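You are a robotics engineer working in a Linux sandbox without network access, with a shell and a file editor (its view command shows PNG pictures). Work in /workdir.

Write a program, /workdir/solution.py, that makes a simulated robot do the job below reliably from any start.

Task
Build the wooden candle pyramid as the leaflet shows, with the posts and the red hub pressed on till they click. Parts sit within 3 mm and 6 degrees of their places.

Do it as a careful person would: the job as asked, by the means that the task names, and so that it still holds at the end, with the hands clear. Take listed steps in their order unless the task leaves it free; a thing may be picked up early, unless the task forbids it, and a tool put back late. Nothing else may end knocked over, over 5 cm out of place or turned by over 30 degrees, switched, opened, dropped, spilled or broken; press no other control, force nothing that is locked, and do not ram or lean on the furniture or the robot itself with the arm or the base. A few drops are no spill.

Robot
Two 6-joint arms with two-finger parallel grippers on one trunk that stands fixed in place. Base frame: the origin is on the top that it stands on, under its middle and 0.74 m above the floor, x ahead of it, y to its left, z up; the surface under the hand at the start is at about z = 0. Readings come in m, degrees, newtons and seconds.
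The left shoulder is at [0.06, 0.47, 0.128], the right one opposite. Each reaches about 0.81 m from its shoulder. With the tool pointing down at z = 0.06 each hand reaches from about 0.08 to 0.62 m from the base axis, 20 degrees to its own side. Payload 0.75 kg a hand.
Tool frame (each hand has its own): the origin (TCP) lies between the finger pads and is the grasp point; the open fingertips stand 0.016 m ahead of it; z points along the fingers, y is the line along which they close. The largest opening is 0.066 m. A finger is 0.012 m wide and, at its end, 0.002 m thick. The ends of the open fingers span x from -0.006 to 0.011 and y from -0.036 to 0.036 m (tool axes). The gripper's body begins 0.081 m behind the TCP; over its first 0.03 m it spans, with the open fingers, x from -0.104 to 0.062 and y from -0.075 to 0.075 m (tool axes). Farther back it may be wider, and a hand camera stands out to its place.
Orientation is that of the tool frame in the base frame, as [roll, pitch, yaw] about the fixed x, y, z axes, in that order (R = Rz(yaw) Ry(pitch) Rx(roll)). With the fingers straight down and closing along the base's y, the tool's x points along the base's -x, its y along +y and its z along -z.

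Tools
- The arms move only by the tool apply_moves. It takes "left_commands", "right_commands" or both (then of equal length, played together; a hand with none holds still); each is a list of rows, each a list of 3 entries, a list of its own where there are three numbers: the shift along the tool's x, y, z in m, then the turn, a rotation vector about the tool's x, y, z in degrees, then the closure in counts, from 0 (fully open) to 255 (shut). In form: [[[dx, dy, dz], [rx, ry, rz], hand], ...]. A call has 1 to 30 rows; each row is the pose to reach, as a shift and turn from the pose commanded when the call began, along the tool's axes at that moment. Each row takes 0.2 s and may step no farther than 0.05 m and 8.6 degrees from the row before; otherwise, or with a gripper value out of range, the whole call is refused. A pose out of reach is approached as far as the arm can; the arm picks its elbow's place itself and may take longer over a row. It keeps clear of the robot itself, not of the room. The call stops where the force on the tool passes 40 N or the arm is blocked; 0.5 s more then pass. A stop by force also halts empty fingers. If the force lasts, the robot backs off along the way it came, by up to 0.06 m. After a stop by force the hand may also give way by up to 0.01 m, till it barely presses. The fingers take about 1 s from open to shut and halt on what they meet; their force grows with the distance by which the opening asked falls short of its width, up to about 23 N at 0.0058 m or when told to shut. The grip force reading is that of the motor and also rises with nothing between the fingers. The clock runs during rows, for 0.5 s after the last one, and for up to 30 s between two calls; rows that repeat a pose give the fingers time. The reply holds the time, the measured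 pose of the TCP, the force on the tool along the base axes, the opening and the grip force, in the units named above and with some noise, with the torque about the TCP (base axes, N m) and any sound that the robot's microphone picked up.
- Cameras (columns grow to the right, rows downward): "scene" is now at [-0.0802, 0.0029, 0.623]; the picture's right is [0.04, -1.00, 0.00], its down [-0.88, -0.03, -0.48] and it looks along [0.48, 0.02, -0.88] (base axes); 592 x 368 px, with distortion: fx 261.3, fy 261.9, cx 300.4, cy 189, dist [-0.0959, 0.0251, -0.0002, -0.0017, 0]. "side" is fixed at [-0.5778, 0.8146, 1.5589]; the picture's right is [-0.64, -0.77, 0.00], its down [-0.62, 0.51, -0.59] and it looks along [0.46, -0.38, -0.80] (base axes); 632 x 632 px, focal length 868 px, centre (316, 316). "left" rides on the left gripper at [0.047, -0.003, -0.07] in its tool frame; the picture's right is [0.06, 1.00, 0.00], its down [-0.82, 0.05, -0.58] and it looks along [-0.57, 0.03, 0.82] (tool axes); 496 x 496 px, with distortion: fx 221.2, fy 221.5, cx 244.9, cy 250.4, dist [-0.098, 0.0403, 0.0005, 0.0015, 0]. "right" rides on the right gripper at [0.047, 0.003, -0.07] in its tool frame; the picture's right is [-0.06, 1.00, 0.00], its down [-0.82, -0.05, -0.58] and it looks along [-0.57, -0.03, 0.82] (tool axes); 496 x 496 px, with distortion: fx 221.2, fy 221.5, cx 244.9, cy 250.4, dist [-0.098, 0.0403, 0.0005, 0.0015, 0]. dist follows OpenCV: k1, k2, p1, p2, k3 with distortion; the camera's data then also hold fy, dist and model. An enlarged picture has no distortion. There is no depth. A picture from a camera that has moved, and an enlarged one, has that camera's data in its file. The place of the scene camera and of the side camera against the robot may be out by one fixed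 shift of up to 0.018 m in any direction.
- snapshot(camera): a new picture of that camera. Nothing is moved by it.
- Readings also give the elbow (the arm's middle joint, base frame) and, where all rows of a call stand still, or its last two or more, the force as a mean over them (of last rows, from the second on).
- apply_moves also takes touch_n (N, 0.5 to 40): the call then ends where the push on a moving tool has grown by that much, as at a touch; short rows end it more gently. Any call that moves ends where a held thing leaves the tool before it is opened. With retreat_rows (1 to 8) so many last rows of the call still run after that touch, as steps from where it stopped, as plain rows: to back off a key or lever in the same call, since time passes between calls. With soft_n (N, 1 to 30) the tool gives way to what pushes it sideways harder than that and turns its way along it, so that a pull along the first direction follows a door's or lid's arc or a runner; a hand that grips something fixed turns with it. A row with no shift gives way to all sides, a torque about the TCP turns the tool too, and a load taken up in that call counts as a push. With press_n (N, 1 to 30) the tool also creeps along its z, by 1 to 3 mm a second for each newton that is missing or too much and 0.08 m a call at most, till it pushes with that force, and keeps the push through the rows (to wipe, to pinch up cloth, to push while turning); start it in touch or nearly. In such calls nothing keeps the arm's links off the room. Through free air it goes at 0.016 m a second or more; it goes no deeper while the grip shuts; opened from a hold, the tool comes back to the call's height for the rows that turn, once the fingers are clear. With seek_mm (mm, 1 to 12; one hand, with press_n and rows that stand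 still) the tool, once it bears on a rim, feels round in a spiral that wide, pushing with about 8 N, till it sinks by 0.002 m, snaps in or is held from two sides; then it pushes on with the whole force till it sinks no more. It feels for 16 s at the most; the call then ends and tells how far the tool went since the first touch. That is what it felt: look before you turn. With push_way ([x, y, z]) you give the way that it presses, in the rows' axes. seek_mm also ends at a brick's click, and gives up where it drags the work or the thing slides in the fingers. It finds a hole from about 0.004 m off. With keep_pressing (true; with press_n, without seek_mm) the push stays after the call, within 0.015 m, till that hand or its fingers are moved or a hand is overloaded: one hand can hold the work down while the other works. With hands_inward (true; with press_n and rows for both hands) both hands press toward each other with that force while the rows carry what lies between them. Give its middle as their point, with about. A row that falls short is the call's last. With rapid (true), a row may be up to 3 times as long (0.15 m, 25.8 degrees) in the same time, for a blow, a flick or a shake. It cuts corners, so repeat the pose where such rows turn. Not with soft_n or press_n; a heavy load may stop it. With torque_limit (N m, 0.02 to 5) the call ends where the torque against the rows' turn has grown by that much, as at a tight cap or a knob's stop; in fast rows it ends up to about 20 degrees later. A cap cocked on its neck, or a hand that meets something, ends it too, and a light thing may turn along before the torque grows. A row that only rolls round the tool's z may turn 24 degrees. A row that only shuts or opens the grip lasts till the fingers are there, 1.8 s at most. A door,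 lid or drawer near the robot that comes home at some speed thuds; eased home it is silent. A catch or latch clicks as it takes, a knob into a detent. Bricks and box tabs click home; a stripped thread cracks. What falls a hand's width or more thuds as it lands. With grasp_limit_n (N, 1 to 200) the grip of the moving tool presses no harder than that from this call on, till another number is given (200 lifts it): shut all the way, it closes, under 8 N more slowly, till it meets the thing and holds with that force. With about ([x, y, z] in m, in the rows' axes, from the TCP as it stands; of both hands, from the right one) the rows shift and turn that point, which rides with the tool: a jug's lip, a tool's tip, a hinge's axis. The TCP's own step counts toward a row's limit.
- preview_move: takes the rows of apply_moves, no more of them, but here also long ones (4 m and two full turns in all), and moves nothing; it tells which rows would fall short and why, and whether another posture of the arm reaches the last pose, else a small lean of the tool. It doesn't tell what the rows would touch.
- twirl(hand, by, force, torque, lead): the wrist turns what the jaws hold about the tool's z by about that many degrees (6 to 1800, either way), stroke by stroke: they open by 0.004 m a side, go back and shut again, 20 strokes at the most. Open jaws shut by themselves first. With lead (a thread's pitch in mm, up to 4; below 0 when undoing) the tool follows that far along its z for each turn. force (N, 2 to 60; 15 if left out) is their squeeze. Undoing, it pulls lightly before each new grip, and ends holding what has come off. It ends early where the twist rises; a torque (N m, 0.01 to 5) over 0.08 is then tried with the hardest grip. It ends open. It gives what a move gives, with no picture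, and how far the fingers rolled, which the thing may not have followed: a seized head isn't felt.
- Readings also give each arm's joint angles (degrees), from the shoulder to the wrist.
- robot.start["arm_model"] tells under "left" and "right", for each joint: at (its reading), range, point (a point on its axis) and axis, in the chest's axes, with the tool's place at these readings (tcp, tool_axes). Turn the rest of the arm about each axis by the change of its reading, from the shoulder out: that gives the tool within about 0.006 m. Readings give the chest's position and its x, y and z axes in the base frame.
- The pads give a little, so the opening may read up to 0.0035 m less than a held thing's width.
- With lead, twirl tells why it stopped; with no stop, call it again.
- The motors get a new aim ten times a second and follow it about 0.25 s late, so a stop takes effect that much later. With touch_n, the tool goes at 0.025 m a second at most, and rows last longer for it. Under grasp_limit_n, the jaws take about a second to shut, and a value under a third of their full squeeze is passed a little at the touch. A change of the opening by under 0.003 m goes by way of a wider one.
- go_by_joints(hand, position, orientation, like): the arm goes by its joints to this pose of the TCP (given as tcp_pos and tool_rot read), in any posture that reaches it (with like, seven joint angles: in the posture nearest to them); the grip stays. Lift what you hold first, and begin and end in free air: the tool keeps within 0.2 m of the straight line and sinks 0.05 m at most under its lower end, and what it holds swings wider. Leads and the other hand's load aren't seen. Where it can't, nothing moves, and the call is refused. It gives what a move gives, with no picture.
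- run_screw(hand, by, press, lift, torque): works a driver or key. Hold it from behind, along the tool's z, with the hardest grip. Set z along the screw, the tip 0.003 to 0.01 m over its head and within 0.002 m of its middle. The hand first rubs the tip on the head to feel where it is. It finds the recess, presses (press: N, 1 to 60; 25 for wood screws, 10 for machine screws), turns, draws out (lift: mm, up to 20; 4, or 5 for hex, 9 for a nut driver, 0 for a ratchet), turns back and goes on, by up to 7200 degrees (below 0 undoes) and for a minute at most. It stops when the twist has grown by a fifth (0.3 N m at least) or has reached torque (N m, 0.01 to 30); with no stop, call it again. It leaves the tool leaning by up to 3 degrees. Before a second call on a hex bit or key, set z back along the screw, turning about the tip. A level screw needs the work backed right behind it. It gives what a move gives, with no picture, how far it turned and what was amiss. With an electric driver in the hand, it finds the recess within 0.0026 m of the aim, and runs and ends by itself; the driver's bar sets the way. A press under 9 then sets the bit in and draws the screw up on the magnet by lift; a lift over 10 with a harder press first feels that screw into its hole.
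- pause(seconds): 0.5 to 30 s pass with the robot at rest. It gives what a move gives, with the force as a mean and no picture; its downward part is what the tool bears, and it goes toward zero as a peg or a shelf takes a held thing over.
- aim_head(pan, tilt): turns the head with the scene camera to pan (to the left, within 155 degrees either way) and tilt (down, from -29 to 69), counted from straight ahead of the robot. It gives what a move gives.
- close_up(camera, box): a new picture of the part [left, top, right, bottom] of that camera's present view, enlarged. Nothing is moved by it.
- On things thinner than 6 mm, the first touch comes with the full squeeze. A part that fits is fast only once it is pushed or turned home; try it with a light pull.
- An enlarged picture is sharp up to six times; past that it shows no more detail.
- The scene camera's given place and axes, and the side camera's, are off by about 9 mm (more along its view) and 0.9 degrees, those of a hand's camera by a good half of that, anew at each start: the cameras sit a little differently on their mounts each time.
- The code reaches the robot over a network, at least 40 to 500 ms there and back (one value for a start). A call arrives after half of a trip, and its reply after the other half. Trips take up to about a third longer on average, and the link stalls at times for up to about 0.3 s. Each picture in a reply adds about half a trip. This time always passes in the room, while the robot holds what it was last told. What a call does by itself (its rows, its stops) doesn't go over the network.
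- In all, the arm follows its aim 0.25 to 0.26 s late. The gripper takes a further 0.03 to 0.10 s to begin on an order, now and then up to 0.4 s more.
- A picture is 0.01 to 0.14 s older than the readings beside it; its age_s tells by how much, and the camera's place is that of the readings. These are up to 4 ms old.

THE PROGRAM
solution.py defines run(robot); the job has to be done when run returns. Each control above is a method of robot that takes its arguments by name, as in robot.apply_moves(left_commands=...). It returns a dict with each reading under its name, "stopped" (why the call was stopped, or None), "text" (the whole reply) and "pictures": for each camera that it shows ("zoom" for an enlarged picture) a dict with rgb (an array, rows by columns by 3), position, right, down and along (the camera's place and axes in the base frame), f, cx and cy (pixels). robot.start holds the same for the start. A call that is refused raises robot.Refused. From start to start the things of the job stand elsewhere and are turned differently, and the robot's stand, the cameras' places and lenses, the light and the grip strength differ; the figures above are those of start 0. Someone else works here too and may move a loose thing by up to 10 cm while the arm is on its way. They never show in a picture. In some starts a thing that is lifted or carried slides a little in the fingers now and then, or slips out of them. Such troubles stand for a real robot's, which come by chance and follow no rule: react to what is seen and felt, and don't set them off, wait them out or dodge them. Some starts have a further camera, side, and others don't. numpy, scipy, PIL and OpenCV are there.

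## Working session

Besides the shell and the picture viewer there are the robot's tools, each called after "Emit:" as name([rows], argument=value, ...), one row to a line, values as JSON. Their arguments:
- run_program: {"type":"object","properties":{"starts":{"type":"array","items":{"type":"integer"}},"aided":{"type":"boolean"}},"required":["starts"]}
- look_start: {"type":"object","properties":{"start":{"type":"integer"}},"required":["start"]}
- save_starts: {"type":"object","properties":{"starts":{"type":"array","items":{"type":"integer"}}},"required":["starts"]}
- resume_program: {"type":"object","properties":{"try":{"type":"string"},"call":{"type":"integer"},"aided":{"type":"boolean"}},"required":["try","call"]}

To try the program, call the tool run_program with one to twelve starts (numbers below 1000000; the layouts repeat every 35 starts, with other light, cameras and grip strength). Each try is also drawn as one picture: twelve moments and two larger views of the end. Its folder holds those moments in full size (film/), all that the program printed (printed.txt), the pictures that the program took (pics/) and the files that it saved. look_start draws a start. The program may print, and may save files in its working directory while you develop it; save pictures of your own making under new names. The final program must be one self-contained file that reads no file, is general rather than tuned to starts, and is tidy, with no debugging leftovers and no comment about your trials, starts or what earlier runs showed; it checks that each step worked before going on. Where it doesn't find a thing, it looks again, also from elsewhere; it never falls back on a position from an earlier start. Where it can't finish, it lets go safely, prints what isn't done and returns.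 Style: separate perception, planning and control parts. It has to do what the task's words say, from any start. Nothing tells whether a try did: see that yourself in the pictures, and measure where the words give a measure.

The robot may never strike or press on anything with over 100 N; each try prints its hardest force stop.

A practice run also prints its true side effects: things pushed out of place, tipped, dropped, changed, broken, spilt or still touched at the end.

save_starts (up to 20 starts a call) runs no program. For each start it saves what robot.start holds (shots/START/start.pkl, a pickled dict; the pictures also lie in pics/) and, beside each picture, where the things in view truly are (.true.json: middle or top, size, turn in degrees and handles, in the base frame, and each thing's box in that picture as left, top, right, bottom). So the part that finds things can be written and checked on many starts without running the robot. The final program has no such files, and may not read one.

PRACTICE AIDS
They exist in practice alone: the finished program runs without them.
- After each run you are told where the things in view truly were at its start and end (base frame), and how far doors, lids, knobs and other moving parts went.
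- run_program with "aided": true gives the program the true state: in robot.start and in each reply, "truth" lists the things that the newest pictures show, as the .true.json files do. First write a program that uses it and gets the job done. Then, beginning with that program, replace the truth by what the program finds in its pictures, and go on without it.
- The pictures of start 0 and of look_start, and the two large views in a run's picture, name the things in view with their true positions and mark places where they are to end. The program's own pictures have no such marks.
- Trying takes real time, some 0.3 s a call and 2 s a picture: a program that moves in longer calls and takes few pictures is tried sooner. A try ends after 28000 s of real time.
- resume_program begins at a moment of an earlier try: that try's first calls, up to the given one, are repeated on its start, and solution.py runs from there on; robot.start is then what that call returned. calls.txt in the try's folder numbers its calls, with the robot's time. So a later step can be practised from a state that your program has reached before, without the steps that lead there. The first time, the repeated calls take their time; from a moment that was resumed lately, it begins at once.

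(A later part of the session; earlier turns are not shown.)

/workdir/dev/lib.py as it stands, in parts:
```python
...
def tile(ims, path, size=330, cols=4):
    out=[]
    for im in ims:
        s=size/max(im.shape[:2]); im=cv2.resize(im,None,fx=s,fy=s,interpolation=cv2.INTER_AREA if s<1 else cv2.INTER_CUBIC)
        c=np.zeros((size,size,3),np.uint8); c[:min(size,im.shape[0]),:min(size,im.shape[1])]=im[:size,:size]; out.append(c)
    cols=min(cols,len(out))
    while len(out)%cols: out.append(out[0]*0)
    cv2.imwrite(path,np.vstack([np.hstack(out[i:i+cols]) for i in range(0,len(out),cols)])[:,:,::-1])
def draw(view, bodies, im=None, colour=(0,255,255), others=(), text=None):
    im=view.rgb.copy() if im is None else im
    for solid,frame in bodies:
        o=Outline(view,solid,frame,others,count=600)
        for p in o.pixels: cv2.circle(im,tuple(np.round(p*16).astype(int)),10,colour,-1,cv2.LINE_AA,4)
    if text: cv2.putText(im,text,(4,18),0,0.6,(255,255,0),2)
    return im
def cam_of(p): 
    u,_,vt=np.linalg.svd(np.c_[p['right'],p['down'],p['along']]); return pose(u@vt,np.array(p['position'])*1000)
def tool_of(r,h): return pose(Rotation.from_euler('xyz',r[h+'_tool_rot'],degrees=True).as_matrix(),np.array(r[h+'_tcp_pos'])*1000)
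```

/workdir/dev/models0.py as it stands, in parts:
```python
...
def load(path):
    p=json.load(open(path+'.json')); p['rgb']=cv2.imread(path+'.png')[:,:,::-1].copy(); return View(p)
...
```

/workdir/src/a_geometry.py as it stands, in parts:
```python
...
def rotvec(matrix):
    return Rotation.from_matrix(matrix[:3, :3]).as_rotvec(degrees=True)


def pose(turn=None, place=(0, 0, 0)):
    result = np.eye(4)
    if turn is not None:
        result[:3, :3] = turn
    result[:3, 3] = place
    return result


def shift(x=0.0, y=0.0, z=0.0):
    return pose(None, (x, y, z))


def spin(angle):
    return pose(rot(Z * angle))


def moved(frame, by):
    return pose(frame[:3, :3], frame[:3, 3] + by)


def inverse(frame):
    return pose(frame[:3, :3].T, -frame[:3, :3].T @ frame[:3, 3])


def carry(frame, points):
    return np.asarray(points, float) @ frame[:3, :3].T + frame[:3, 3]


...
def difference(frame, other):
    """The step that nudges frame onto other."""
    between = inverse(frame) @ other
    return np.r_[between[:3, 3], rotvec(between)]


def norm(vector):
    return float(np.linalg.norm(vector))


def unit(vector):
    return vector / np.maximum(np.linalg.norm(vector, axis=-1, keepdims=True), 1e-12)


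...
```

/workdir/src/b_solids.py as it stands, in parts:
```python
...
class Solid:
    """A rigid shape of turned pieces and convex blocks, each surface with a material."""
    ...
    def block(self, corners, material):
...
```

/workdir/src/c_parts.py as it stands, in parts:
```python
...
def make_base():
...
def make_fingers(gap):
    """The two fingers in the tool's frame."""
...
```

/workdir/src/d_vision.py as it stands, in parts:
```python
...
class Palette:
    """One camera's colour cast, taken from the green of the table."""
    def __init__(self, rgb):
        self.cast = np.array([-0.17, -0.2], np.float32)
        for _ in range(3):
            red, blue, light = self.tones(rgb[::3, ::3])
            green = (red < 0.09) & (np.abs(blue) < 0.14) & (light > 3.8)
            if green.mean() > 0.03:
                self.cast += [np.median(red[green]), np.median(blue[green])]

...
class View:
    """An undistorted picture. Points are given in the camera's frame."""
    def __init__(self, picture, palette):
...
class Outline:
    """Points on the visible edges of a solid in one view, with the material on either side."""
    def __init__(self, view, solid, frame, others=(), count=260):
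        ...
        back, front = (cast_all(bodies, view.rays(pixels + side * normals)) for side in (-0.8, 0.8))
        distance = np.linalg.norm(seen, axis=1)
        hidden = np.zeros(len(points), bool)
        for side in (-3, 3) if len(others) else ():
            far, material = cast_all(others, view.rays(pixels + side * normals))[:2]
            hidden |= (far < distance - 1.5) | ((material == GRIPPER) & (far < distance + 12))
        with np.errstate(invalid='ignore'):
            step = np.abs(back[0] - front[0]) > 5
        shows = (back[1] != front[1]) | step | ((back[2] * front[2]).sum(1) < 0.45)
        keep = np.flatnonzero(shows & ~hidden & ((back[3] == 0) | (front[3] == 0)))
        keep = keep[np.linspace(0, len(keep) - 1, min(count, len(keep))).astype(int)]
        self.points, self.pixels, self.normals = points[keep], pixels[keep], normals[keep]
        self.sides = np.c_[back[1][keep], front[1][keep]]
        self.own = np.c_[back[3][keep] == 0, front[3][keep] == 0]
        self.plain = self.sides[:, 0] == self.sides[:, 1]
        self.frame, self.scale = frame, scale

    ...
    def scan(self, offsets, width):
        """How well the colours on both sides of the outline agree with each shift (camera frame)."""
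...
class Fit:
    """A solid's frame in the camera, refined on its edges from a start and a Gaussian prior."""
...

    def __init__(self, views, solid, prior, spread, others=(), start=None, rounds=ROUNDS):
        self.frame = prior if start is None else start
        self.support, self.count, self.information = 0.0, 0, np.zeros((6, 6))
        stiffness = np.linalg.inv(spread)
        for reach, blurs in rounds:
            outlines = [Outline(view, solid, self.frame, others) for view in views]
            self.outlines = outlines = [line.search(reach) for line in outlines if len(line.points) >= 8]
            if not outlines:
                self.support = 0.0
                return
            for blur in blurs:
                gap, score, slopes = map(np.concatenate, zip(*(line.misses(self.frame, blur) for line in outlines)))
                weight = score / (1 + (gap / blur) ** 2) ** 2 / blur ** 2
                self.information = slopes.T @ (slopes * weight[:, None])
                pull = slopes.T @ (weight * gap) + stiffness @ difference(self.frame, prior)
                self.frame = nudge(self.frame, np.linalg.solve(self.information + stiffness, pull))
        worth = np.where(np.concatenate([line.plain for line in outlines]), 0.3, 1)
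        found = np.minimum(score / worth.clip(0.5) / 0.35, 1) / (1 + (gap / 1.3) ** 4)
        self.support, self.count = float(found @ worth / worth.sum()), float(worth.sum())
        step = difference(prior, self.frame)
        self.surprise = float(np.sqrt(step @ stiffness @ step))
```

View /workdir/pics/a.png

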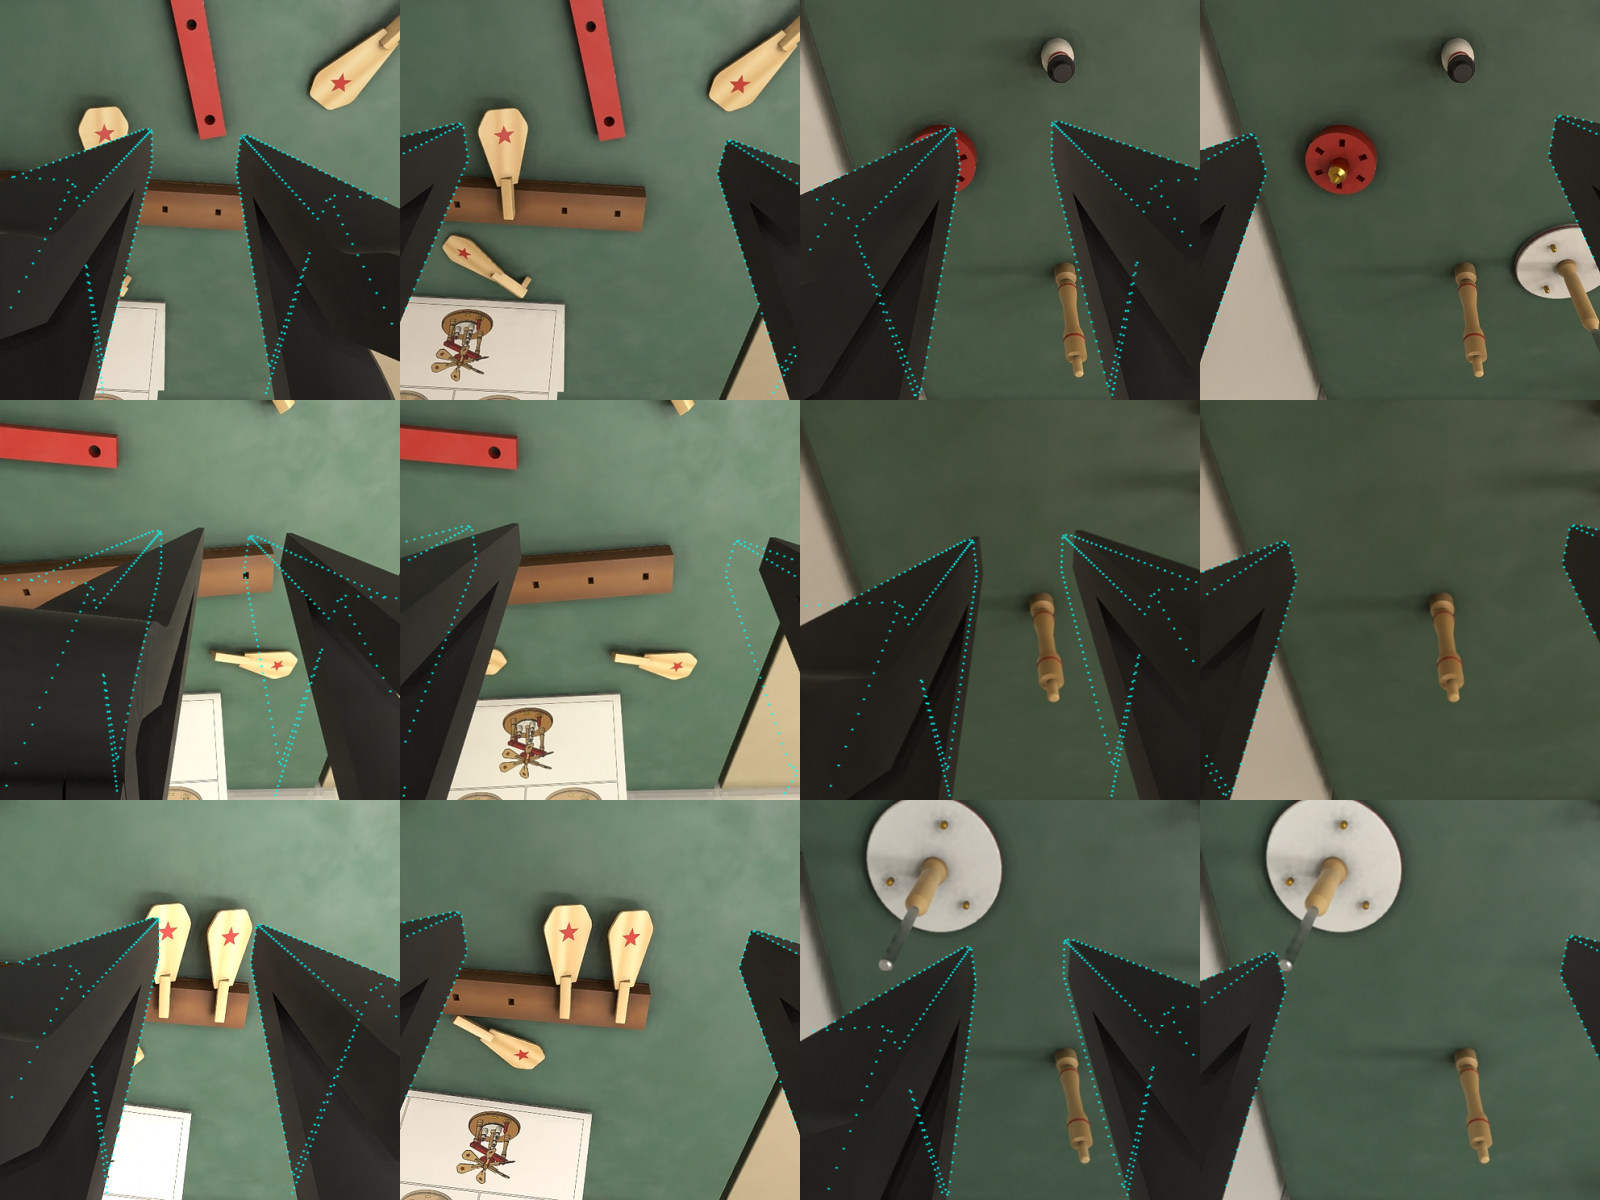

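```bash
cd /workdir; export OMP_NUM_THREADS=1; python3 - <<'E'
import re
p='src/d_vision.py'; s=open(p).read()
s=s.replace("""        shows = (back[1] != front[1]) | step | ((back[2] * front[2]).sum(1) < 0.45)
""","""        crease = (back[2] * front[2]).sum(1) < 0.45
        shows = (back[1] != front[1]) | ((step | crease) & (back[1] != GRIPPER))
""")
s=s.replace("""    def __init__(self, views, solid, prior, spread, others=(), start=None, rounds=ROUNDS):
""","""    def __init__(self, sights, prior, spread, start=None, rounds=ROUNDS):
""")
s=s.replace("outlines = [Outline(view, solid, self.frame, others) for view in views]","outlines = [Outline(view, solid, self.frame, others) for view, solid, others in sights]")
open(p,'w').write(s)
E
cat > dev/u1.py <<'E'
exec(open('/workdir/dev/lib.py').read())
def tips(gap):
    solid = Solid()
    tip = np.array([(x, y, 16) for x in (-3, 7) for y in (0, 1.7)])
    root = np.array([(-19.6, 4.6, -30), (-19.6, 22.4, -30), (16, 5.5, -30), (16, 22.4, -30)])
    for side in (-1, 1):
        solid.block((np.vstack([tip,root]) + Y * gap / 2) * (1, side, 1), GRIPPER)
    return solid
def grid(*axes): return np.stack(np.meshgrid(*axes,indexing='ij'),-1).reshape(-1,len(axes)).astype(float)
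def calib(views,T0):
    T=T0
    for span,step,width in ((14,2,7),(2,.5,3)):
        ax=np.arange(-span,span+.01,step); offs=grid(ax,ax,ax)
        sc=sum(Outline(v,F,T).scan(offs,width) for v,F,_ in views)
        T=moved(T,offs[sc.argmax()])
    return Fit(views,T0,np.diag([36.,36,36,.4,.4,.4]),T),sc.max()
if __name__=='__main__':
  ims=[]; out={}
  for s in (0,5,8):
    keep,st=pickle.load(open(f'runs/008_start{s}/keep.pkl','rb'))
    for h in ('left','right'):
        pal=Palette(st['pictures'][h]['rgb'])
        ks=[k for k in keep if k[0]=='f' and k[1]==h]
        T0=inverse(cam_of(ks[0][2]))@tool_of(ks[0][3],h); t=time.time()
        views=[(View(k[2],pal),tips(k[3][h+'_finger_gap']*1000),()) for k in ks]
        f,sc=calib(views,T0); T=f.frame; out[s,h]=T
        print(s,h,difference(T0,T),np.sqrt(np.diag(np.linalg.inv(f.information))),round(f.support,2),f.count,sc,round(time.time()-t,2))
        for v,F,_ in views: ims.append(draw(v,[(F,T)]))
  tile(ims,'pics/a.png',400); pickle.dump(out,open('dev/mounts.pkl','wb'))
E
rm -f pics/a.png; python3 dev/u1.py
```

```text
0 left [-0.6  -1.77  1.88  0.14 -0.26  0.4 ] [0.03 0.03 0.08 0.07 0.08 0.07] 0.81 366.0 1.3903301 0.75
0 right [ 5.34  0.62 -7.8  -0.19  0.27 -0.34] [0.03 0.03 0.08 0.06 0.09 0.07] 0.93 289.0 1.4709836 0.39
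5 left [-1.03 12.    6.47  0.06  0.2   0.  ] [0.05 0.04 0.12 0.08 0.09 0.09] 0.64 370.0 1.2026092 0.33
5 right [ 1.98  6.73 -4.27 -0.28 -0.28 -0.25] [0.04 0.03 0.1  0.07 0.09 0.08] 0.78 343.0 1.4882474 0.32
8 left [ 4.88  1.63 -4.67  0.   -0.16  0.13] [0.03 0.04 0.08 0.08 0.1  0.09] 0.71 324.0 1.2833573 0.29
8 right [ 0.38  6.13 -7.83  0.35 -0.02  0.12] [0.04 0.03 0.08 0.07 0.09 0.09] 0.94 285.0 1.7161407 0.28
```

View /workdir/pics/a.png

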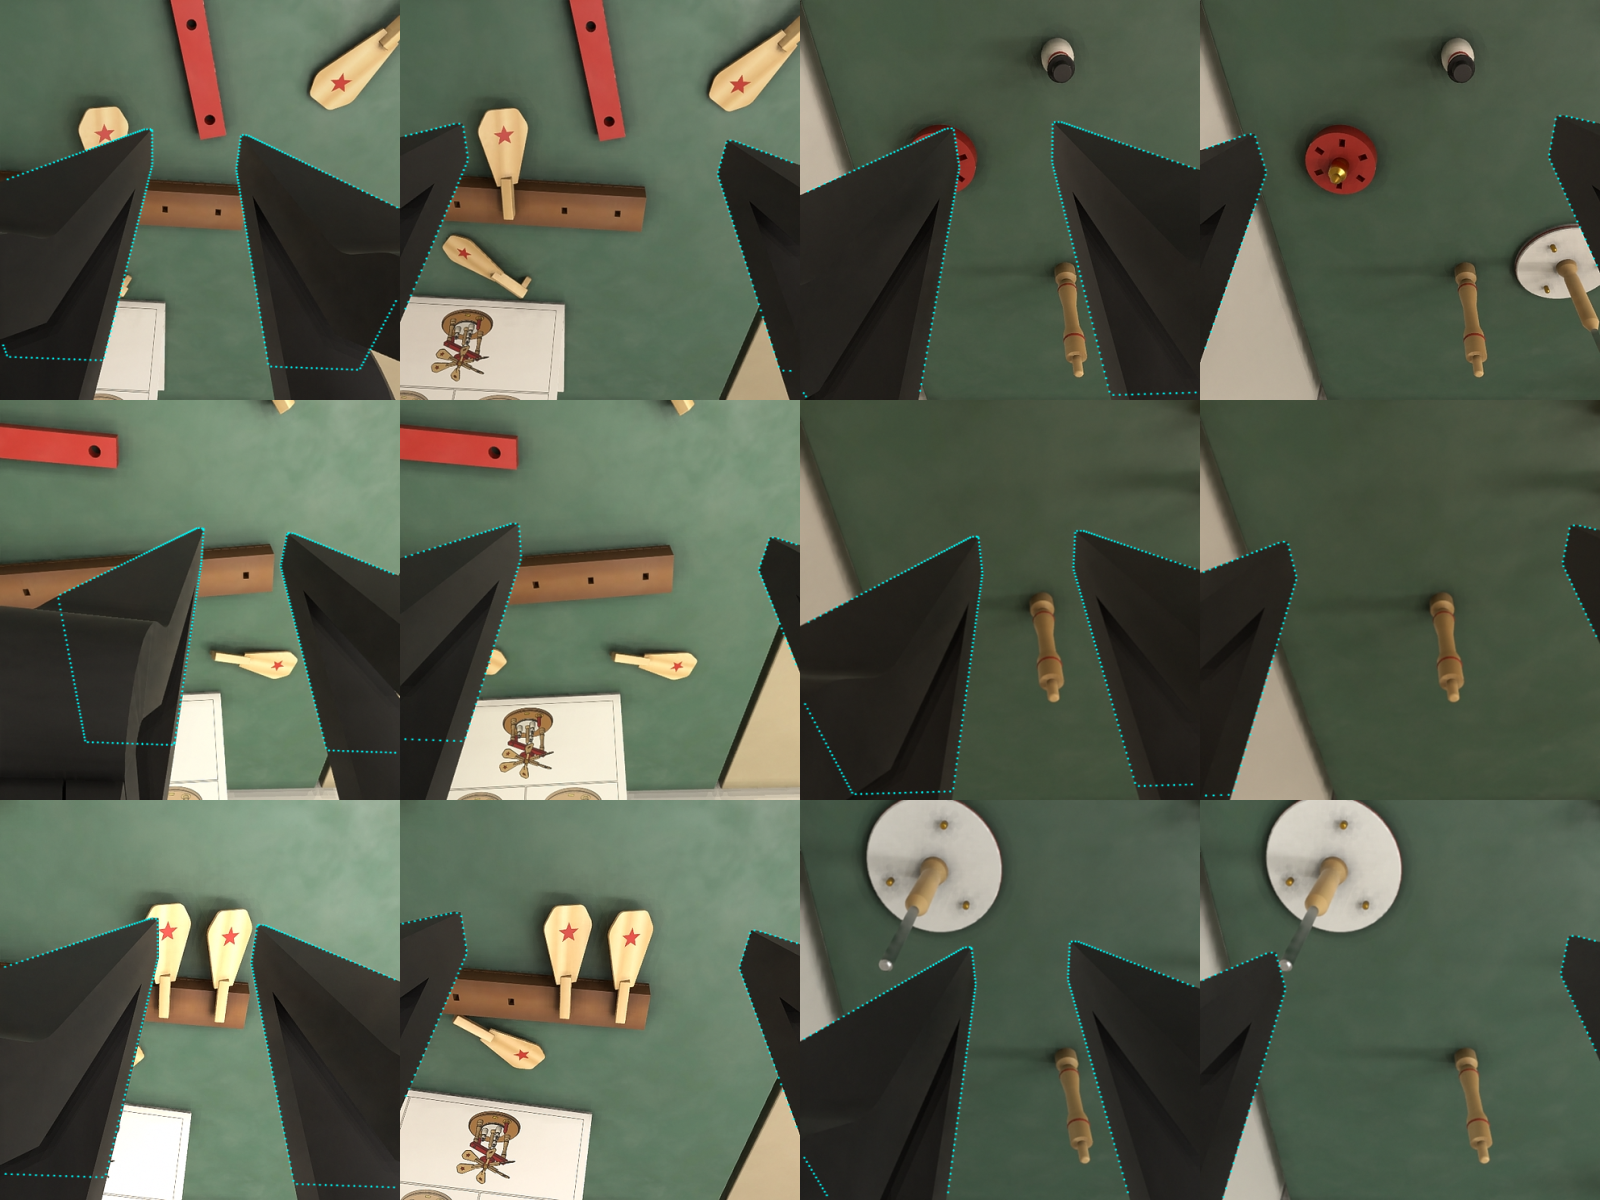

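```bash
cd /workdir; export OMP_NUM_THREADS=1; cat > dev/u2.py <<'E'
exec(open('/workdir/dev/lib.py').read())
def grid(*axes): return np.stack(np.meshgrid(*axes,indexing='ij'),-1).reshape(-1,len(axes)).astype(float)
M=pickle.load(open('dev/mounts.pkl','rb')); B=make_base(); ims=[]; out=[]
for s in (0,5,8):
    keep,st=pickle.load(open(f'runs/008_start{s}/keep.pkl','rb'))
    tr=[t for t in st['truth'] if t['name']=='pyramid base'][0]; print(tr)
    W=shift(tr['centre'][0]*1000,tr['centre'][1]*1000,0)@spin(tr['yaw'])
    for h in ('left','right'):
        pal=Palette(st['pictures'][h]['rgb'])
        for k in keep:
            if k[0]=='f' or k[1]!=h: continue
            t=time.time(); v=View(k[2],pal); tool=tool_of(k[3],h); T0=M[s,h]@inverse(tool)@W
            oth=[(make_fingers(k[3][h+'_finger_gap']*1000),M[s,h])]
            d=norm(T0[:3,3]); u=unit(T0[:3,3]); e1=unit(np.cross(u,Y)); e2=np.cross(u,e1)
            ax=np.arange(-48,49,3.); offs=grid(ax,ax,[-20,-10,0,10,20])@np.array([e1,e2,u])
            sc=Outline(v,B,T0,oth).scan(offs,3*v.focal/d); T1=moved(T0,offs[sc.argmax()])
            f=Fit([(v,B,oth)],T0,np.diag([900.]*3+[16]*3),T1,rounds=((20,(12,8,5)),)+Fit.ROUNDS)
            true=W@inverse(f.frame)@M[s,h]
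            out.append(dict(s=s,h=h,tag=k[0],r=k[3],tool=tool,true=true,frame=f.frame,info=f.information,sup=f.support,W=W,cmd=k[4],M=M[s,h]))
            if k[0]=='b' and s==0 or f.support<.6: print(s,h,k[0],(true[:3,3]-tool[:3,3]),rotvec(true[:3,:3]@tool[:3,:3].T),round(f.support,2),int(f.count),round(sc.max(),2),round(time.time()-t,2))
            if k[0]=='b' and (len(out)%12==0 or f.support<.5): ims.append(draw(v,[(B,f.frame)],others=oth,text=f'{s} {f.support:.2f}'))
tile(ims[:12],'pics/a.png',400); pickle.dump(out,open('dev/basefits.pkl','wb'))
E
python3 -c "
import pickle
print([t for t in pickle.load(open('runs/008_start0/keep.pkl','rb'))[1]['truth']][:2])"; rm -f pics/a.png; python3 dev/u2.py
```

```text
[{'name': 'pyramid base', 'centre': [0.394, -0.011, 0.016], 'size': [0.21, 0.21, 0.031], 'yaw': -68.0, 'tilt': 0, 'foot_top_z': [0.0, 0.031]}, {'name': 'turntable', 'centre': [0.498, -0.279, 0.076], 'size': [0.1, 0.1, 0.152], 'yaw': -177.0, 'tilt': 0, 'foot_top_z': [0.0, 0.152]}]
{'name': 'pyramid base', 'centre': [0.394, -0.011, 0.016], 'size': [0.21, 0.21, 0.031], 'yaw': -68.0, 'tilt': 0, 'foot_top_z': [0.0, 0.031]}
0 left b [ 1.81  3.44 -3.71] [ 1.35 -0.46 -0.11] 0.94 234 0.54 0.6
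0 left b [ 0.58  3.34 -2.26] [ 0.76  0.53 -0.37] 0.95 217 0.69 0.45
0 left b [ 0.41  2.14 -1.41] [-0.1   0.44 -0.51] 0.95 235 0.64 0.33
0 left b [ 1.09  3.04 -0.34] [ 0.25  0.66 -0.73] 0.92 217 0.71 0.37
0 left b [ 1.52  3.31 -3.35] [ 1.05  0.52 -0.3 ] 0.95 227 0.63 0.32
0 left b [ 0.13  3.66 -0.92] [ 0.21  0.61 -0.63] 0.92 215 0.62 0.38
0 left b [-0.09  3.52 -1.28] [ 0.42  0.59 -0.51] 0.93 219 0.68 0.35
0 left b [1.25 2.09 0.43] [-0.42  0.37 -0.67] 0.96 233 0.73 0.32
0 left b [ 0.79  3.35 -0.34] [ 0.32  0.73 -0.68] 0.93 225 0.66 0.36
0 left b [ 0.33  2.64 -0.19] [-0.3   0.52 -0.6 ] 0.97 232 0.69 0.31
0 left b [ 0.76  2.81 -2.48] [ 0.8   0.61 -0.66] 0.94 221 0.69 0.4
0 left b [ 0.04  2.7  -1.09] [ 0.27  0.63 -0.64] 0.93 220 0.63 0.35
0 left b [-0.15  3.41 -1.26] [ 0.5   0.71 -0.57] 0.93 219 0.62 0.36
0 left b [ 0.07  3.38 -1.28] [ 0.47  0.71 -0.49] 0.94 220 0.7 0.36
0 left b [ 1.1   3.76 -3.47] [0.97 0.11 0.05] 0.97 235 0.67 0.33
0 left b [ 1.4   3.16 -0.36] [ 0.33  0.71 -0.63] 0.95 218 0.73 0.42
0 right b [-1.28 -2.88 -3.68] [-2.44 -0.28  2.22] 0.95 227 0.54 0.33
0 right b [ 0.31 -1.66 -3.76] [-2.19 -0.37  2.47] 0.95 233 0.53 0.33
0 right b [ 1.26 -2.64 -2.62] [-2.95 -0.51  0.88] 0.91 221 0.47 0.38
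0 right b [ 2.01 -1.56  1.98] [-1.79 -1.56  0.87] 0.93 213 0.72 0.34
0 right b [-1.46 -1.02 -4.  ] [-2.27 -0.44  2.39] 0.93 227 0.51 0.33
0 right b [ 2.33 -2.11 -0.84] [-1.89 -1.33  1.72] 0.97 225 0.63 0.36
0 right b [-0.41 -3.   -3.27] [-2.57 -0.52  1.98] 0.9 227 0.47 0.41
0 right b [ 3.49 -0.33  0.53] [-1.51 -1.76  1.62] 0.84 230 0.54 0.34
0 right b [ 2.17 -2.58  2.99] [-1.83 -1.44  0.27] 0.94 215 0.59 0.37
0 right b [-0.4  -2.3   2.38] [-1.88 -1.36 -0.1 ] 0.93 208 0.75 0.33
0 right b [ 0.68 -1.87  1.6 ] [-2.08 -1.48  0.63] 0.93 209 0.71 0.33
0 right b [ 3.87 -2.56  3.43] [-1.4  -1.77  0.59] 0.95 220 0.69 0.38
0 right b [ 2.48 -3.12  2.63] [-1.83 -1.41  0.64] 0.94 224 0.69 0.37
0 right b [ 2.54 -1.21 -1.65] [-1.81 -1.23  2.  ] 0.88 230 0.56 0.34
0 right b [ 5.12 -2.34  4.16] [-1.16 -1.89  0.68] 0.95 227 0.66 0.37
{'name': 'pyramid base', 'centre': [0.34, 0.023, 0.016], 'size': [0.21, 0.21, 0.031], 'yaw': -90.0, 'tilt': 0, 'foot_top_z': [0.0, 0.031]}
{'name': 'pyramid base', 'centre': [0.34, 0.023, 0.016], 'size': [0.21, 0.21, 0.031], 'yaw': -90.0, 'tilt': 0, 'foot_top_z': [0.0, 0.031]}
```

```bash
cd /workdir; export OMP_NUM_THREADS=1; cat > dev/u3.py <<'E'
exec(open('/workdir/dev/lib.py').read())
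from scipy.optimize import least_squares
D=pickle.load(open('dev/basefits.pkl','rb'))
ST={s:pickle.load(open(f'runs/008_start{s}/keep.pkl','rb'))[1] for s in (0,5,8)}
class Chain:
    def __init__(s,st,h):
        m=st['arm_model'][h]; idx=[0,1,3,4,5,6]
        ch=pose(np.array(st['chest axes']).T,np.array(st['chest position'])*1000)
        s.at=np.array(m['at'])[idx]; s.p=np.array(m['point'])[idx]*1000+[0,0,128]; s.a=unit(np.array(m['axis'])[idx])
        u,_,vt=np.linalg.svd(np.array(m['tool_axes']).T); s.T=pose(u@vt,np.array(m['tcp'])*1000+[0,0,128])
    def fk(s,q,full=False):
        T=np.eye(4); P=[];A=[];Ts=[]
        for p,a,d in zip(s.p,s.a,q-s.at):
            P.append(carry(T,p)); A.append(T[:3,:3]@a); R=rot(a*d); T=T@pose(R,p-R@p); Ts.append(T)
        return (T@s.T,np.array(P),np.array(A),Ts) if full else T@s.T
    def jac(s,q):
        T,P,A,_=s.fk(q,True); return np.c_[np.radians(np.cross(A,T[:3,3]-P)),A].T
    def ik(s,T,q):
        for _ in range(8):
            C=s.fk(q); q=q+np.linalg.solve(s.jac(q),np.r_[T[:3,3]-C[:3,3],rotvec(T[:3,:3]@C[:3,:3].T)])
        return q
if __name__=='__main__':
  for s in (0,):
    for h in('left','right'):
        c=Chain(ST[s],h); z=c.fk(np.zeros(6),True); print(h,z[0],z[1],z[2],sep='\n')
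        for d in D:
            if d['s']==s and d['h']==h:
                qr=np.array(d['r'][h+'_joint angles'])[[0,1,3,4,5,6]]; q=c.ik(d['tool'],qr); qt=c.ik(d['true'],q); qc=c.ik(pose(d['cmd'][1],d['cmd'][0]*1000),q)
                print(d['tag'],q.round(0),'noise',(qr-q).round(1),'cmd',(q-qc).round(2),'true',(qt-q).round(2))
E
python3 dev/u3.py
```

```text
left
[[  1.     0.    -0.   119.47]
 [ -0.     1.     0.   469.98]
 [  0.     0.     1.   927.79]
 [  0.     0.     0.     1.  ]]
[[ 60.   470.    80.  ]
 [ 60.   470.   128.  ]
 [119.54 469.96 428.02]
 [119.55 469.96 628.05]
 [119.51 469.96 728.06]
 [119.49 470.03 832.88]]
[[ 0.  0. -1.]
 [-0.  1.  0.]
 [-0.  1.  0.]
 [ 0.  0. -1.]
 [ 0.  1. -0.]
 [ 0.  0. -1.]]
b [118. -67. 150. -42.  85.  67.] noise [ 0.2  0.  -0.  -0.   0.1  0.1] cmd [ 0.47 -0.13 -0.09 -0.47  0.05  0.28] true [-0.77 -0.24  0.49  0.45  0.3  -1.41]
b [ 70.  25.  70. -16.  76.  63.] noise [ 0.  -0.  -0.  -0.  -0.   0.1] cmd [ 0.4  -0.54  0.86 -0.43 -0.17  0.23] true [-0.32 -0.04  0.36  0.39  0.36 -0.87]
s [ 69.  25.  69. -16.  76.  62.] noise [-0.   0.  -0.1  0.1  0.1  0. ] cmd [ 0.23 -0.37  0.6  -0.42 -0.11  0.42] true [-0.34 -0.01  0.29  0.44  0.42 -0.94]
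s [ 68.  25.  71. -16.  75.  62.] noise [-0.  -0.   0.   0.1 -0.1 -0.1] cmd [ 0.38  1.52 -0.68 -0.44  0.31  0.55] true [-0.35 -0.18  0.54  0.46  0.26 -0.97]
s [ 69.  24.  72. -16.  75.  63.] noise [ 0.   0.  -0.1 -0.   0.1 -0. ] cmd [ 0.08  1.24 -0.42 -0.22  0.19  0.11] true [-0.32 -0.07  0.45  0.33  0.35 -0.87]
s [ 70.  24.  70. -16.  76.  63.] noise [ 0.   0.1 -0.1  0.   0.1  0. ] cmd [-0.05 -0.64  1.07 -0.27 -0.35  0.08] true [-0.28  0.05  0.19  0.36  0.53 -0.86]
s [ 70.  24.  68. -16.  77.  63.] noise [-0.   0.1 -0.2 -0.   0.2 -0. ] cmd [ 0.01 -0.43  0.87 -0.42 -0.31  0.44] true [-0.32  0.03  0.25  0.39  0.53 -0.9 ]
s [ 70.  25.  69. -16.  76.  63.] noise [-0.  -0.1  0.1 -0.1 -0.   0. ] cmd [ 0.02 -0.29 -0.51 -0.29  0.35  0.1 ] true [-0.34 -0.14  0.66  0.37  0.14 -0.94]
b [ 29.  -7. 122.  36.  43. -70.] noise [-0.  -0.  -0.   0.1 -0.  -0.1] cmd [ 0.29  0.46 -0.26 -0.   -0.14  0.12] true [-0.71  0.3  -0.04  0.75  0.79 -1.38]
b [ 46.  39.  37.  12. 101. -49.] noise [-0.1 -0.   0.1  0.  -0.   0. ] cmd [-0.02 -0.41  0.55 -0.07 -0.18 -0.22] true [-0.44  0.5  -0.82  0.42  1.16 -0.84]
b [ 80.  36.  58. -33.  85.  91.] noise [-0.  -0.   0.   0.1  0.   0.1] cmd [ 0.14 -0.32  0.81 -0.4  -0.18 -0.01] true [-0.33 -0.01  0.53  0.34  0.15 -0.88]
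b [55. 43. 36.  2. 95.  2.] noise [ 0.  -0.1  0.1 -0.  -0.  -0. ] cmd [ 0.1   0.5  -1.3  -0.49  1.02  0.27] true [-0.39 -0.48  1.04  0.46  0.   -0.95]
s [54. 46. 31.  2. 98.  1.] noise [-0.   0.   0.  -0.   0.   0.1] cmd [ 0.16  0.5  -1.31 -0.39  0.92  0.22] true [-0.38 -0.33  0.78  0.38  0.21 -0.96]
s [53. 44. 37.  2. 95.  0.] noise [-0.  -0.1  0.1  0.  -0.   0. ] cmd [ 0.22  2.06 -1.73 -0.38  0.99  0.2 ] true [-0.38 -0.3   0.73  0.38  0.26 -0.88]
s [54. 42. 42.  2. 92.  1.] noise [-0.   0.  -0.1  0.1  0.1 -0.1] cmd [-0.05  1.86 -1.15 -0.34  0.52 -0.17] true [-0.37 -0.08  0.32  0.47  0.57 -0.99]
s [55. 43. 37.  2. 95.  2.] noise [-0.   0.  -0.2  0.   0.   0.1] cmd [ 0.04 -0.04 -0.07 -0.26  0.24 -0.1 ] true [-0.38 -0.1   0.3   0.46  0.48 -0.97]
s [55. 44. 33.  2. 97.  2.] noise [ 0.  -0.1  0.2  0.  -0.2  0. ] cmd [ 0.07  0.23 -0.58 -0.26  0.47 -0.07] true [-0.44 -0.31  0.75  0.5   0.23 -1.05]
s [55. 44. 37.  2. 95.  2.] noise [ 0.1  0.  -0.   0.   0.1  0. ] cmd [ 0.05  1.1  -0.9  -0.25  0.52  0.03] true [-0.33 -0.44  1.02  0.38  0.05 -0.86]
b [55. 29. 66.  4. 74. 11.] noise [ 0.  -0.1  0.1 -0.1 -0.1 -0. ] cmd [-0.06  1.82 -1.17 -0.38  0.86  0.08] true [-0.36 -0.09  0.32  0.4   0.52 -0.88]
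b [ 24.  23.  82.  38.  76. -92.] noise [-0.1  0.1 -0.1  0.   0.1  0. ] cmd [ 0.03 -0.5   0.73 -0.04 -0.23 -0.01] true [-0.49  0.46 -0.59  0.41  1.02 -0.82]
b [ 52.  47.  29.   2. 106. -35.] noise [ 0.  -0.1  0.1 -0.  -0.1  0. ] cmd [ 0.34  0.56 -1.49 -0.21  1.05  0.09] true [-0.41  0.18 -0.24  0.36  0.81 -0.96]
b [ 31.  19.  86.  30.  71. -74.] noise [-0.   0.  -0.   0.   0.1 -0.1] cmd [-0.06  1.16 -0.39 -0.3   0.17  0.18] true [-0.54  0.2  -0.12  0.53  0.81 -1.02]
b [ 72.  30.  51. -18.  91.  70.] noise [ 0.   0.  -0.1  0.   0.1 -0. ] cmd [ 0.09 -0.26  0.69 -0.38 -0.46  0.06] true [-0.34 -0.07  0.45  0.46  0.27 -1.07]
b [58. 37. 50.  2. 87. 49.] noise [ 0.   0.  -0.1  0.1  0.  -0.1] cmd [-0.01 -0.6   0.97 -0.5  -0.25  0.22] true [-0.33 -0.08  0.32  0.5   0.36 -0.94]
b [62. 29. 57. -6. 89. 33.] noise [ 0.1  0.  -0.   0.   0.   0.1] cmd [-0.09  1.18 -0.37  0.01  0.2   0.2 ] true [-0.34 -0.16  0.45  0.45  0.4  -0.93]
b [60. 36. 50. -6. 91. 33.] noise [-0.  0. -0.  0.  0.  0.] cmd [ 0.42 -0.51  0.93 -0.64 -0.35  0.58] true [-0.35 -0.15  0.45  0.42  0.38 -0.85]
b [ 76. -26. 138. -27.  36.  49.] noise [ 0.   0.1 -0.1  0.1  0.1  0. ] cmd [-0.32  0.4   0.04 -0.71 -0.24  0.36] true [-0.44  0.02  0.35  0.49  0.4  -0.94]
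b [ 47.  35.  46.   6.  92. -62.] noise [-0.1 -0.1 -0.   0.   0.  -0. ] cmd [ 0.21 -0.13  0.2  -0.08  0.16  0.34] true [-0.49  0.46 -0.78  0.44  1.16 -0.94]
s [ 46.  37.  41.   6.  94. -63.] noise [-0.   0.  -0.1 -0.  -0.  -0. ] cmd [ 0.17  0.02 -0.07 -0.18  0.32  0.4 ] true [-0.46  0.65 -1.1   0.42  1.26 -0.98]
s [ 45.  37.  44.   6.  92. -64.] noise [-0.1  0.  -0.  -0.   0.1  0.1] cmd [ 0.17  1.95 -1.28 -0.24  0.62  0.39] true [-0.52  0.45 -0.74  0.43  1.17 -1.04]
s [ 45.  35.  48.   6.  90. -64.] noise [ 0.  -0.  -0.  -0.   0.1  0. ] cmd [-0.1   1.8  -1.2  -0.13  0.59 -0.05] true [-0.45  0.5  -0.72  0.41  1.2  -0.97]
s [ 46.  35.  45.   6.  92. -63.] noise [-0.  -0.   0.  -0.1 -0.  -0. ] cmd [-0.05  0.02 -0.16 -0.01  0.41 -0.08] true [-0.42  0.52 -0.83  0.37  1.11 -0.87]
s [ 46.  36.  43.   6.  94. -62.] noise [-0.1 -0.   0.  -0.  -0.  -0.1] cmd [-0.01 -0.09  0.17 -0.07  0.11 -0.07] true [-0.46  0.43 -0.65  0.4   1.05 -0.96]
s [ 46.  36.  45.   6.  92. -62.] noise [-0.1 -0.1  0.1  0.  -0.1 -0.1] cmd [ 0.01  0.7  -0.87 -0.09  0.56  0.17] true [-0.52  0.3  -0.27  0.48  0.86 -1.05]
right
[[   1.     -0.     -0.    119.57]
 [   0.      1.      0.   -470.01]
 [   0.     -0.      1.    927.77]
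 [   0.      0.      0.      1.  ]]
[[  60.   -470.     80.  ]
 [  60.   -470.    128.  ]
 [ 119.57 -469.96  428.05]
 [ 119.56 -470.03  628.02]
 [ 119.66 -469.96  728.04]
 [ 119.67 -469.97  832.76]]
[[ 0.  0.  1.]
 [ 0.  1.  0.]
 [ 0.  1.  0.]
 [ 0.  0.  1.]
 [ 0.  1. -0.]
 [ 0.  0.  1.]]
b [ 35.   9.  98.  24.  66. -56.] noise [ 0.  -0.   0.1  0.  -0.1  0.1] cmd [-0.01 -0.47  0.36  0.09  0.23  0.19] true [ 0.61  0.72 -0.91 -2.37  1.62 -0.37]
s [ 34.  10.  96.  24.  66. -56.] noise [-0.   0.1 -0.1  0.1  0.  -0. ] cmd [ 0.16 -0.74  0.8   0.17 -0.23  0.12] true [ 0.56  0.88 -1.13 -2.41  1.79 -0.51]
s [ 35.  11.  94.  24.  66. -56.] noise [ 0.   0.  -0.   0.   0.1 -0. ] cmd [-0.24 -0.62  0.62  0.38 -0.13 -0.33] true [ 0.57  0.87 -1.11 -2.39  1.8  -0.45]
s [ 36.  11.  95.  24.  66. -55.] noise [-0.  0.  0. -0. -0. -0.] cmd [-0.13  0.96 -0.7   0.35  0.36 -0.25] true [ 0.58  0.7  -0.83 -2.41  1.59 -0.45]
s [ 35.  10.  97.  24.  66. -56.] noise [-0.   0.  -0.1  0.   0.2  0. ] cmd [ 0.06  0.87 -0.43  0.19  0.06  0.03] true [ 0.57  0.83 -1.07 -2.41  1.83 -0.47]
s [ 35.  10.  96.  24.  67. -56.] noise [-0. -0.  0. -0. -0. -0.] cmd [ 0.05  0.76  0.64  0.45 -0.19 -0.3 ] true [ 0.57  0.76 -1.02 -2.44  1.77 -0.43]
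s [ 35.  10.  97.  24.  66. -56.] noise [ 0.  0.  0. -0. -0.  0.] cmd [-0.01  0.21 -0.36  0.22  0.16 -0.06] true [ 0.63  0.76 -0.87 -2.43  1.63 -0.34]
b [ 40. -26. 137.  22.  43. -33.] noise [ 0.1  0.1 -0.1 -0.1 -0.1  0.1] cmd [ 0.  0. -0. -0. -0.  0.] true [ 0.09  1.04 -0.7  -1.42  1.32 -1.66]
b [ 38.  41.  38.  19. 102. -78.] noise [ 0.   0.1 -0.1 -0.   0.1  0. ] cmd [ 0.24  0.84 -2.87  0.18  1.51  0.67] true [ 0.64  2.2  -4.02 -2.47  3.33  0.23]
b [ 63.  24.  73. -12.  68.  54.] noise [-0.   0.  -0.   0.1 -0.   0. ] cmd [ 0.4  -0.01 -0.75 -0.57  0.3   0.05] true [ 0.48  0.36 -0.8  -2.06  1.27 -0.47]
b [ 42.   2. 108.  21.  44. -41.] noise [ 0.  -0.1 -0.1 -0.1 -0.   0.1] cmd [ 0.2   0.7  -1.09 -0.15 -0.03 -0.14] true [ 0.4   0.71 -0.8  -1.83  1.63 -0.98]
s [ 41.   2. 107.  21.  44. -42.] noise [ 0.1 -0.1  0.  -0.1 -0.   0.1] cmd [ 0.34 -0.43 -0.22 -0.12  0.02  0.03] true [ 0.46  0.84 -1.   -2.05  1.83 -0.81]
s [ 43.   3. 106.  20.  45. -40.] noise [ 0.1  0.   0.  -0.   0.   0.1] cmd [ 0.24 -0.29 -0.45 -0.34  0.41  0.2 ] true [ 0.43  0.73 -0.86 -1.92  1.63 -0.93]
s [ 43.   3. 106.  20.  44. -39.] noise [ 0.   0.   0.  -0.1 -0.1  0.1] cmd [ 0.07  1.02 -1.69 -0.35  0.97  0.03] true [ 0.49  0.68 -0.75 -1.95  1.51 -0.69]
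s [ 43.   2. 108.  20.  44. -40.] noise [ 0.   0.  -0.  -0.1  0.   0. ] cmd [ 0.59  1.01 -1.71 -0.78  0.76  0.81] true [ 0.41  0.71 -0.76 -1.85  1.58 -0.96]
s [ 43.   1. 107.  20.  46. -40.] noise [ 0.  -0.  -0.1  0.  -0.  -0. ] cmd [ 0.49  1.   -0.54 -0.38  0.31  0.22] true [ 0.36  0.72 -0.84 -1.82  1.63 -1.05]
s [ 43.   1. 108.  20.  44. -40.] noise [ 0.   0.  -0.1 -0.1  0.   0.1] cmd [ 0.46  0.33 -1.55 -0.79  0.82  0.75] true [ 0.39  0.74 -0.8  -1.8   1.59 -1.02]
b [ 61.  -3. 109.  -0.  50.  21.] noise [-0.   0.1 -0.   0.1 -0.1 -0.1] cmd [ 0.24  0.85 -0.53 -0.85  0.46  0.45] true [ 0.21  0.41 -0.56 -1.69  1.13 -1.16]
b [ 38.  18.  84.  20.  71. -57.] noise [ 0.  -0.   0.   0.  -0.1  0. ] cmd [ 0.32 -0.52 -0.52 -0.2   0.4   0.12] true [ 0.6   0.76 -1.1  -2.45  1.75 -0.36]
b [ 72. -14. 127. -22.  35.  48.] noise [-0.  -0.   0.   0.1 -0.  -0.2] cmd [ 0.08  0.73 -1.01 -1.02  0.08  0.45] true [-0.09  0.34 -0.45 -1.16  0.63 -1.82]
b [ 63.  34.  51. -10.  90.  61.] noise [-0.   0.  -0.1 -0.   0.   0. ] cmd [ 0.37  0.01 -1.12 -0.66  0.65 -0.28] true [ 0.45  0.6  -1.38 -2.12  1.75 -0.34]
b [ 60.  51.  24. -10. 105.  68.] noise [-0.  -0.1  0.2  0.  -0.1 -0.1] cmd [ 0.15  2.72 -6.35 -0.39  3.32 -1.  ] true [ 0.66  1.37 -2.86 -2.33  2.43 -0.32]
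b [59. 39. 48. -5. 86. 68.] noise [ 0.  -0.   0.  -0.1  0.  -0. ] cmd [ 0.4   2.12 -2.64 -0.55  1.46  0.18] true [ 0.67  0.66 -1.39 -2.32  1.72 -0.32]
b [ 73.  20.  72. -14.  75.  72.] noise [ 0.  -0.   0.1 -0.1 -0.  -0. ] cmd [ 0.52  1.87 -2.22 -0.53  1.13 -0.06] true [ 0.26  0.17 -0.68 -1.98  1.22 -0.58]
b [61. 30. 60. -7. 90. 37.] noise [-0.  -0.1  0.1 -0.  -0.1  0. ] cmd [ 0.23  0.38 -1.69 -0.52  1.08 -0.05] true [ 0.41  0.35 -0.89 -2.11  1.42 -0.46]
b [ 62. -17. 131.  -5.  35.  19.] noise [-0.  0. -0. -0. -0.  0.] cmd [ 0.03  0.46 -0.64 -0.53 -0.05 -0.03] true [-0.15  0.57 -0.47 -0.83  0.81 -2.21]
b [ 78.   9.  87. -18.  75.  66.] noise [ 0.  -0.1  0.1 -0.1 -0.1 -0. ] cmd [ 0.44  0.13 -0.35 -0.89  0.11 -0.03] true [ 0.14  0.04 -0.49 -1.96  1.01 -0.71]
s [ 76.  10.  86. -17.  75.  65.] noise [ 0.   0.1  0.  -0.   0.   0. ] cmd [ 0.43 -0.04 -0.23 -0.86  0.34  0.14] true [ 0.15  0.12 -0.6  -1.93  1.02 -0.72]
s [ 76.  11.  84. -17.  76.  65.] noise [-0.   0.   0.   0.1 -0.   0. ] cmd [ 0.33 -0.07 -0.36 -0.84  0.23 -0.03] true [ 0.15  0.11 -0.62 -1.93  1.08 -0.69]
s [ 78.  11.  83. -17.  76.  66.] noise [ 0.   0.   0.   0.1 -0.1 -0. ] cmd [ 0.35  0.47 -1.17 -0.63  0.34 -0.23] true [ 0.11  0.02 -0.46 -1.92  1.05 -0.75]
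s [ 78.  10.  86. -17.  76.  66.] noise [-0.1  0.   0.  -0.  -0.   0. ] cmd [ 0.63  1.37 -1.58 -0.63  0.76 -0.1 ] true [ 0.07 -0.02 -0.37 -1.95  0.98 -0.68]
s [ 78.  10.  85. -17.  77.  65.] noise [-0.  -0.   0.  -0.  -0.1 -0.1] cmd [ 0.6   1.28 -0.51 -0.76  0.45  0.17] true [ 0.09  0.03 -0.53 -1.96  1.01 -0.72]
s [ 78.  10.  86. -17.  76.  66.] noise [-0.   0.   0.  -0.1 -0.1 -0.1] cmd [ 0.59  1.03 -1.36 -0.59  0.8  -0.09] true [ 0.11  0.07 -0.48 -2.    0.97 -0.69]
```

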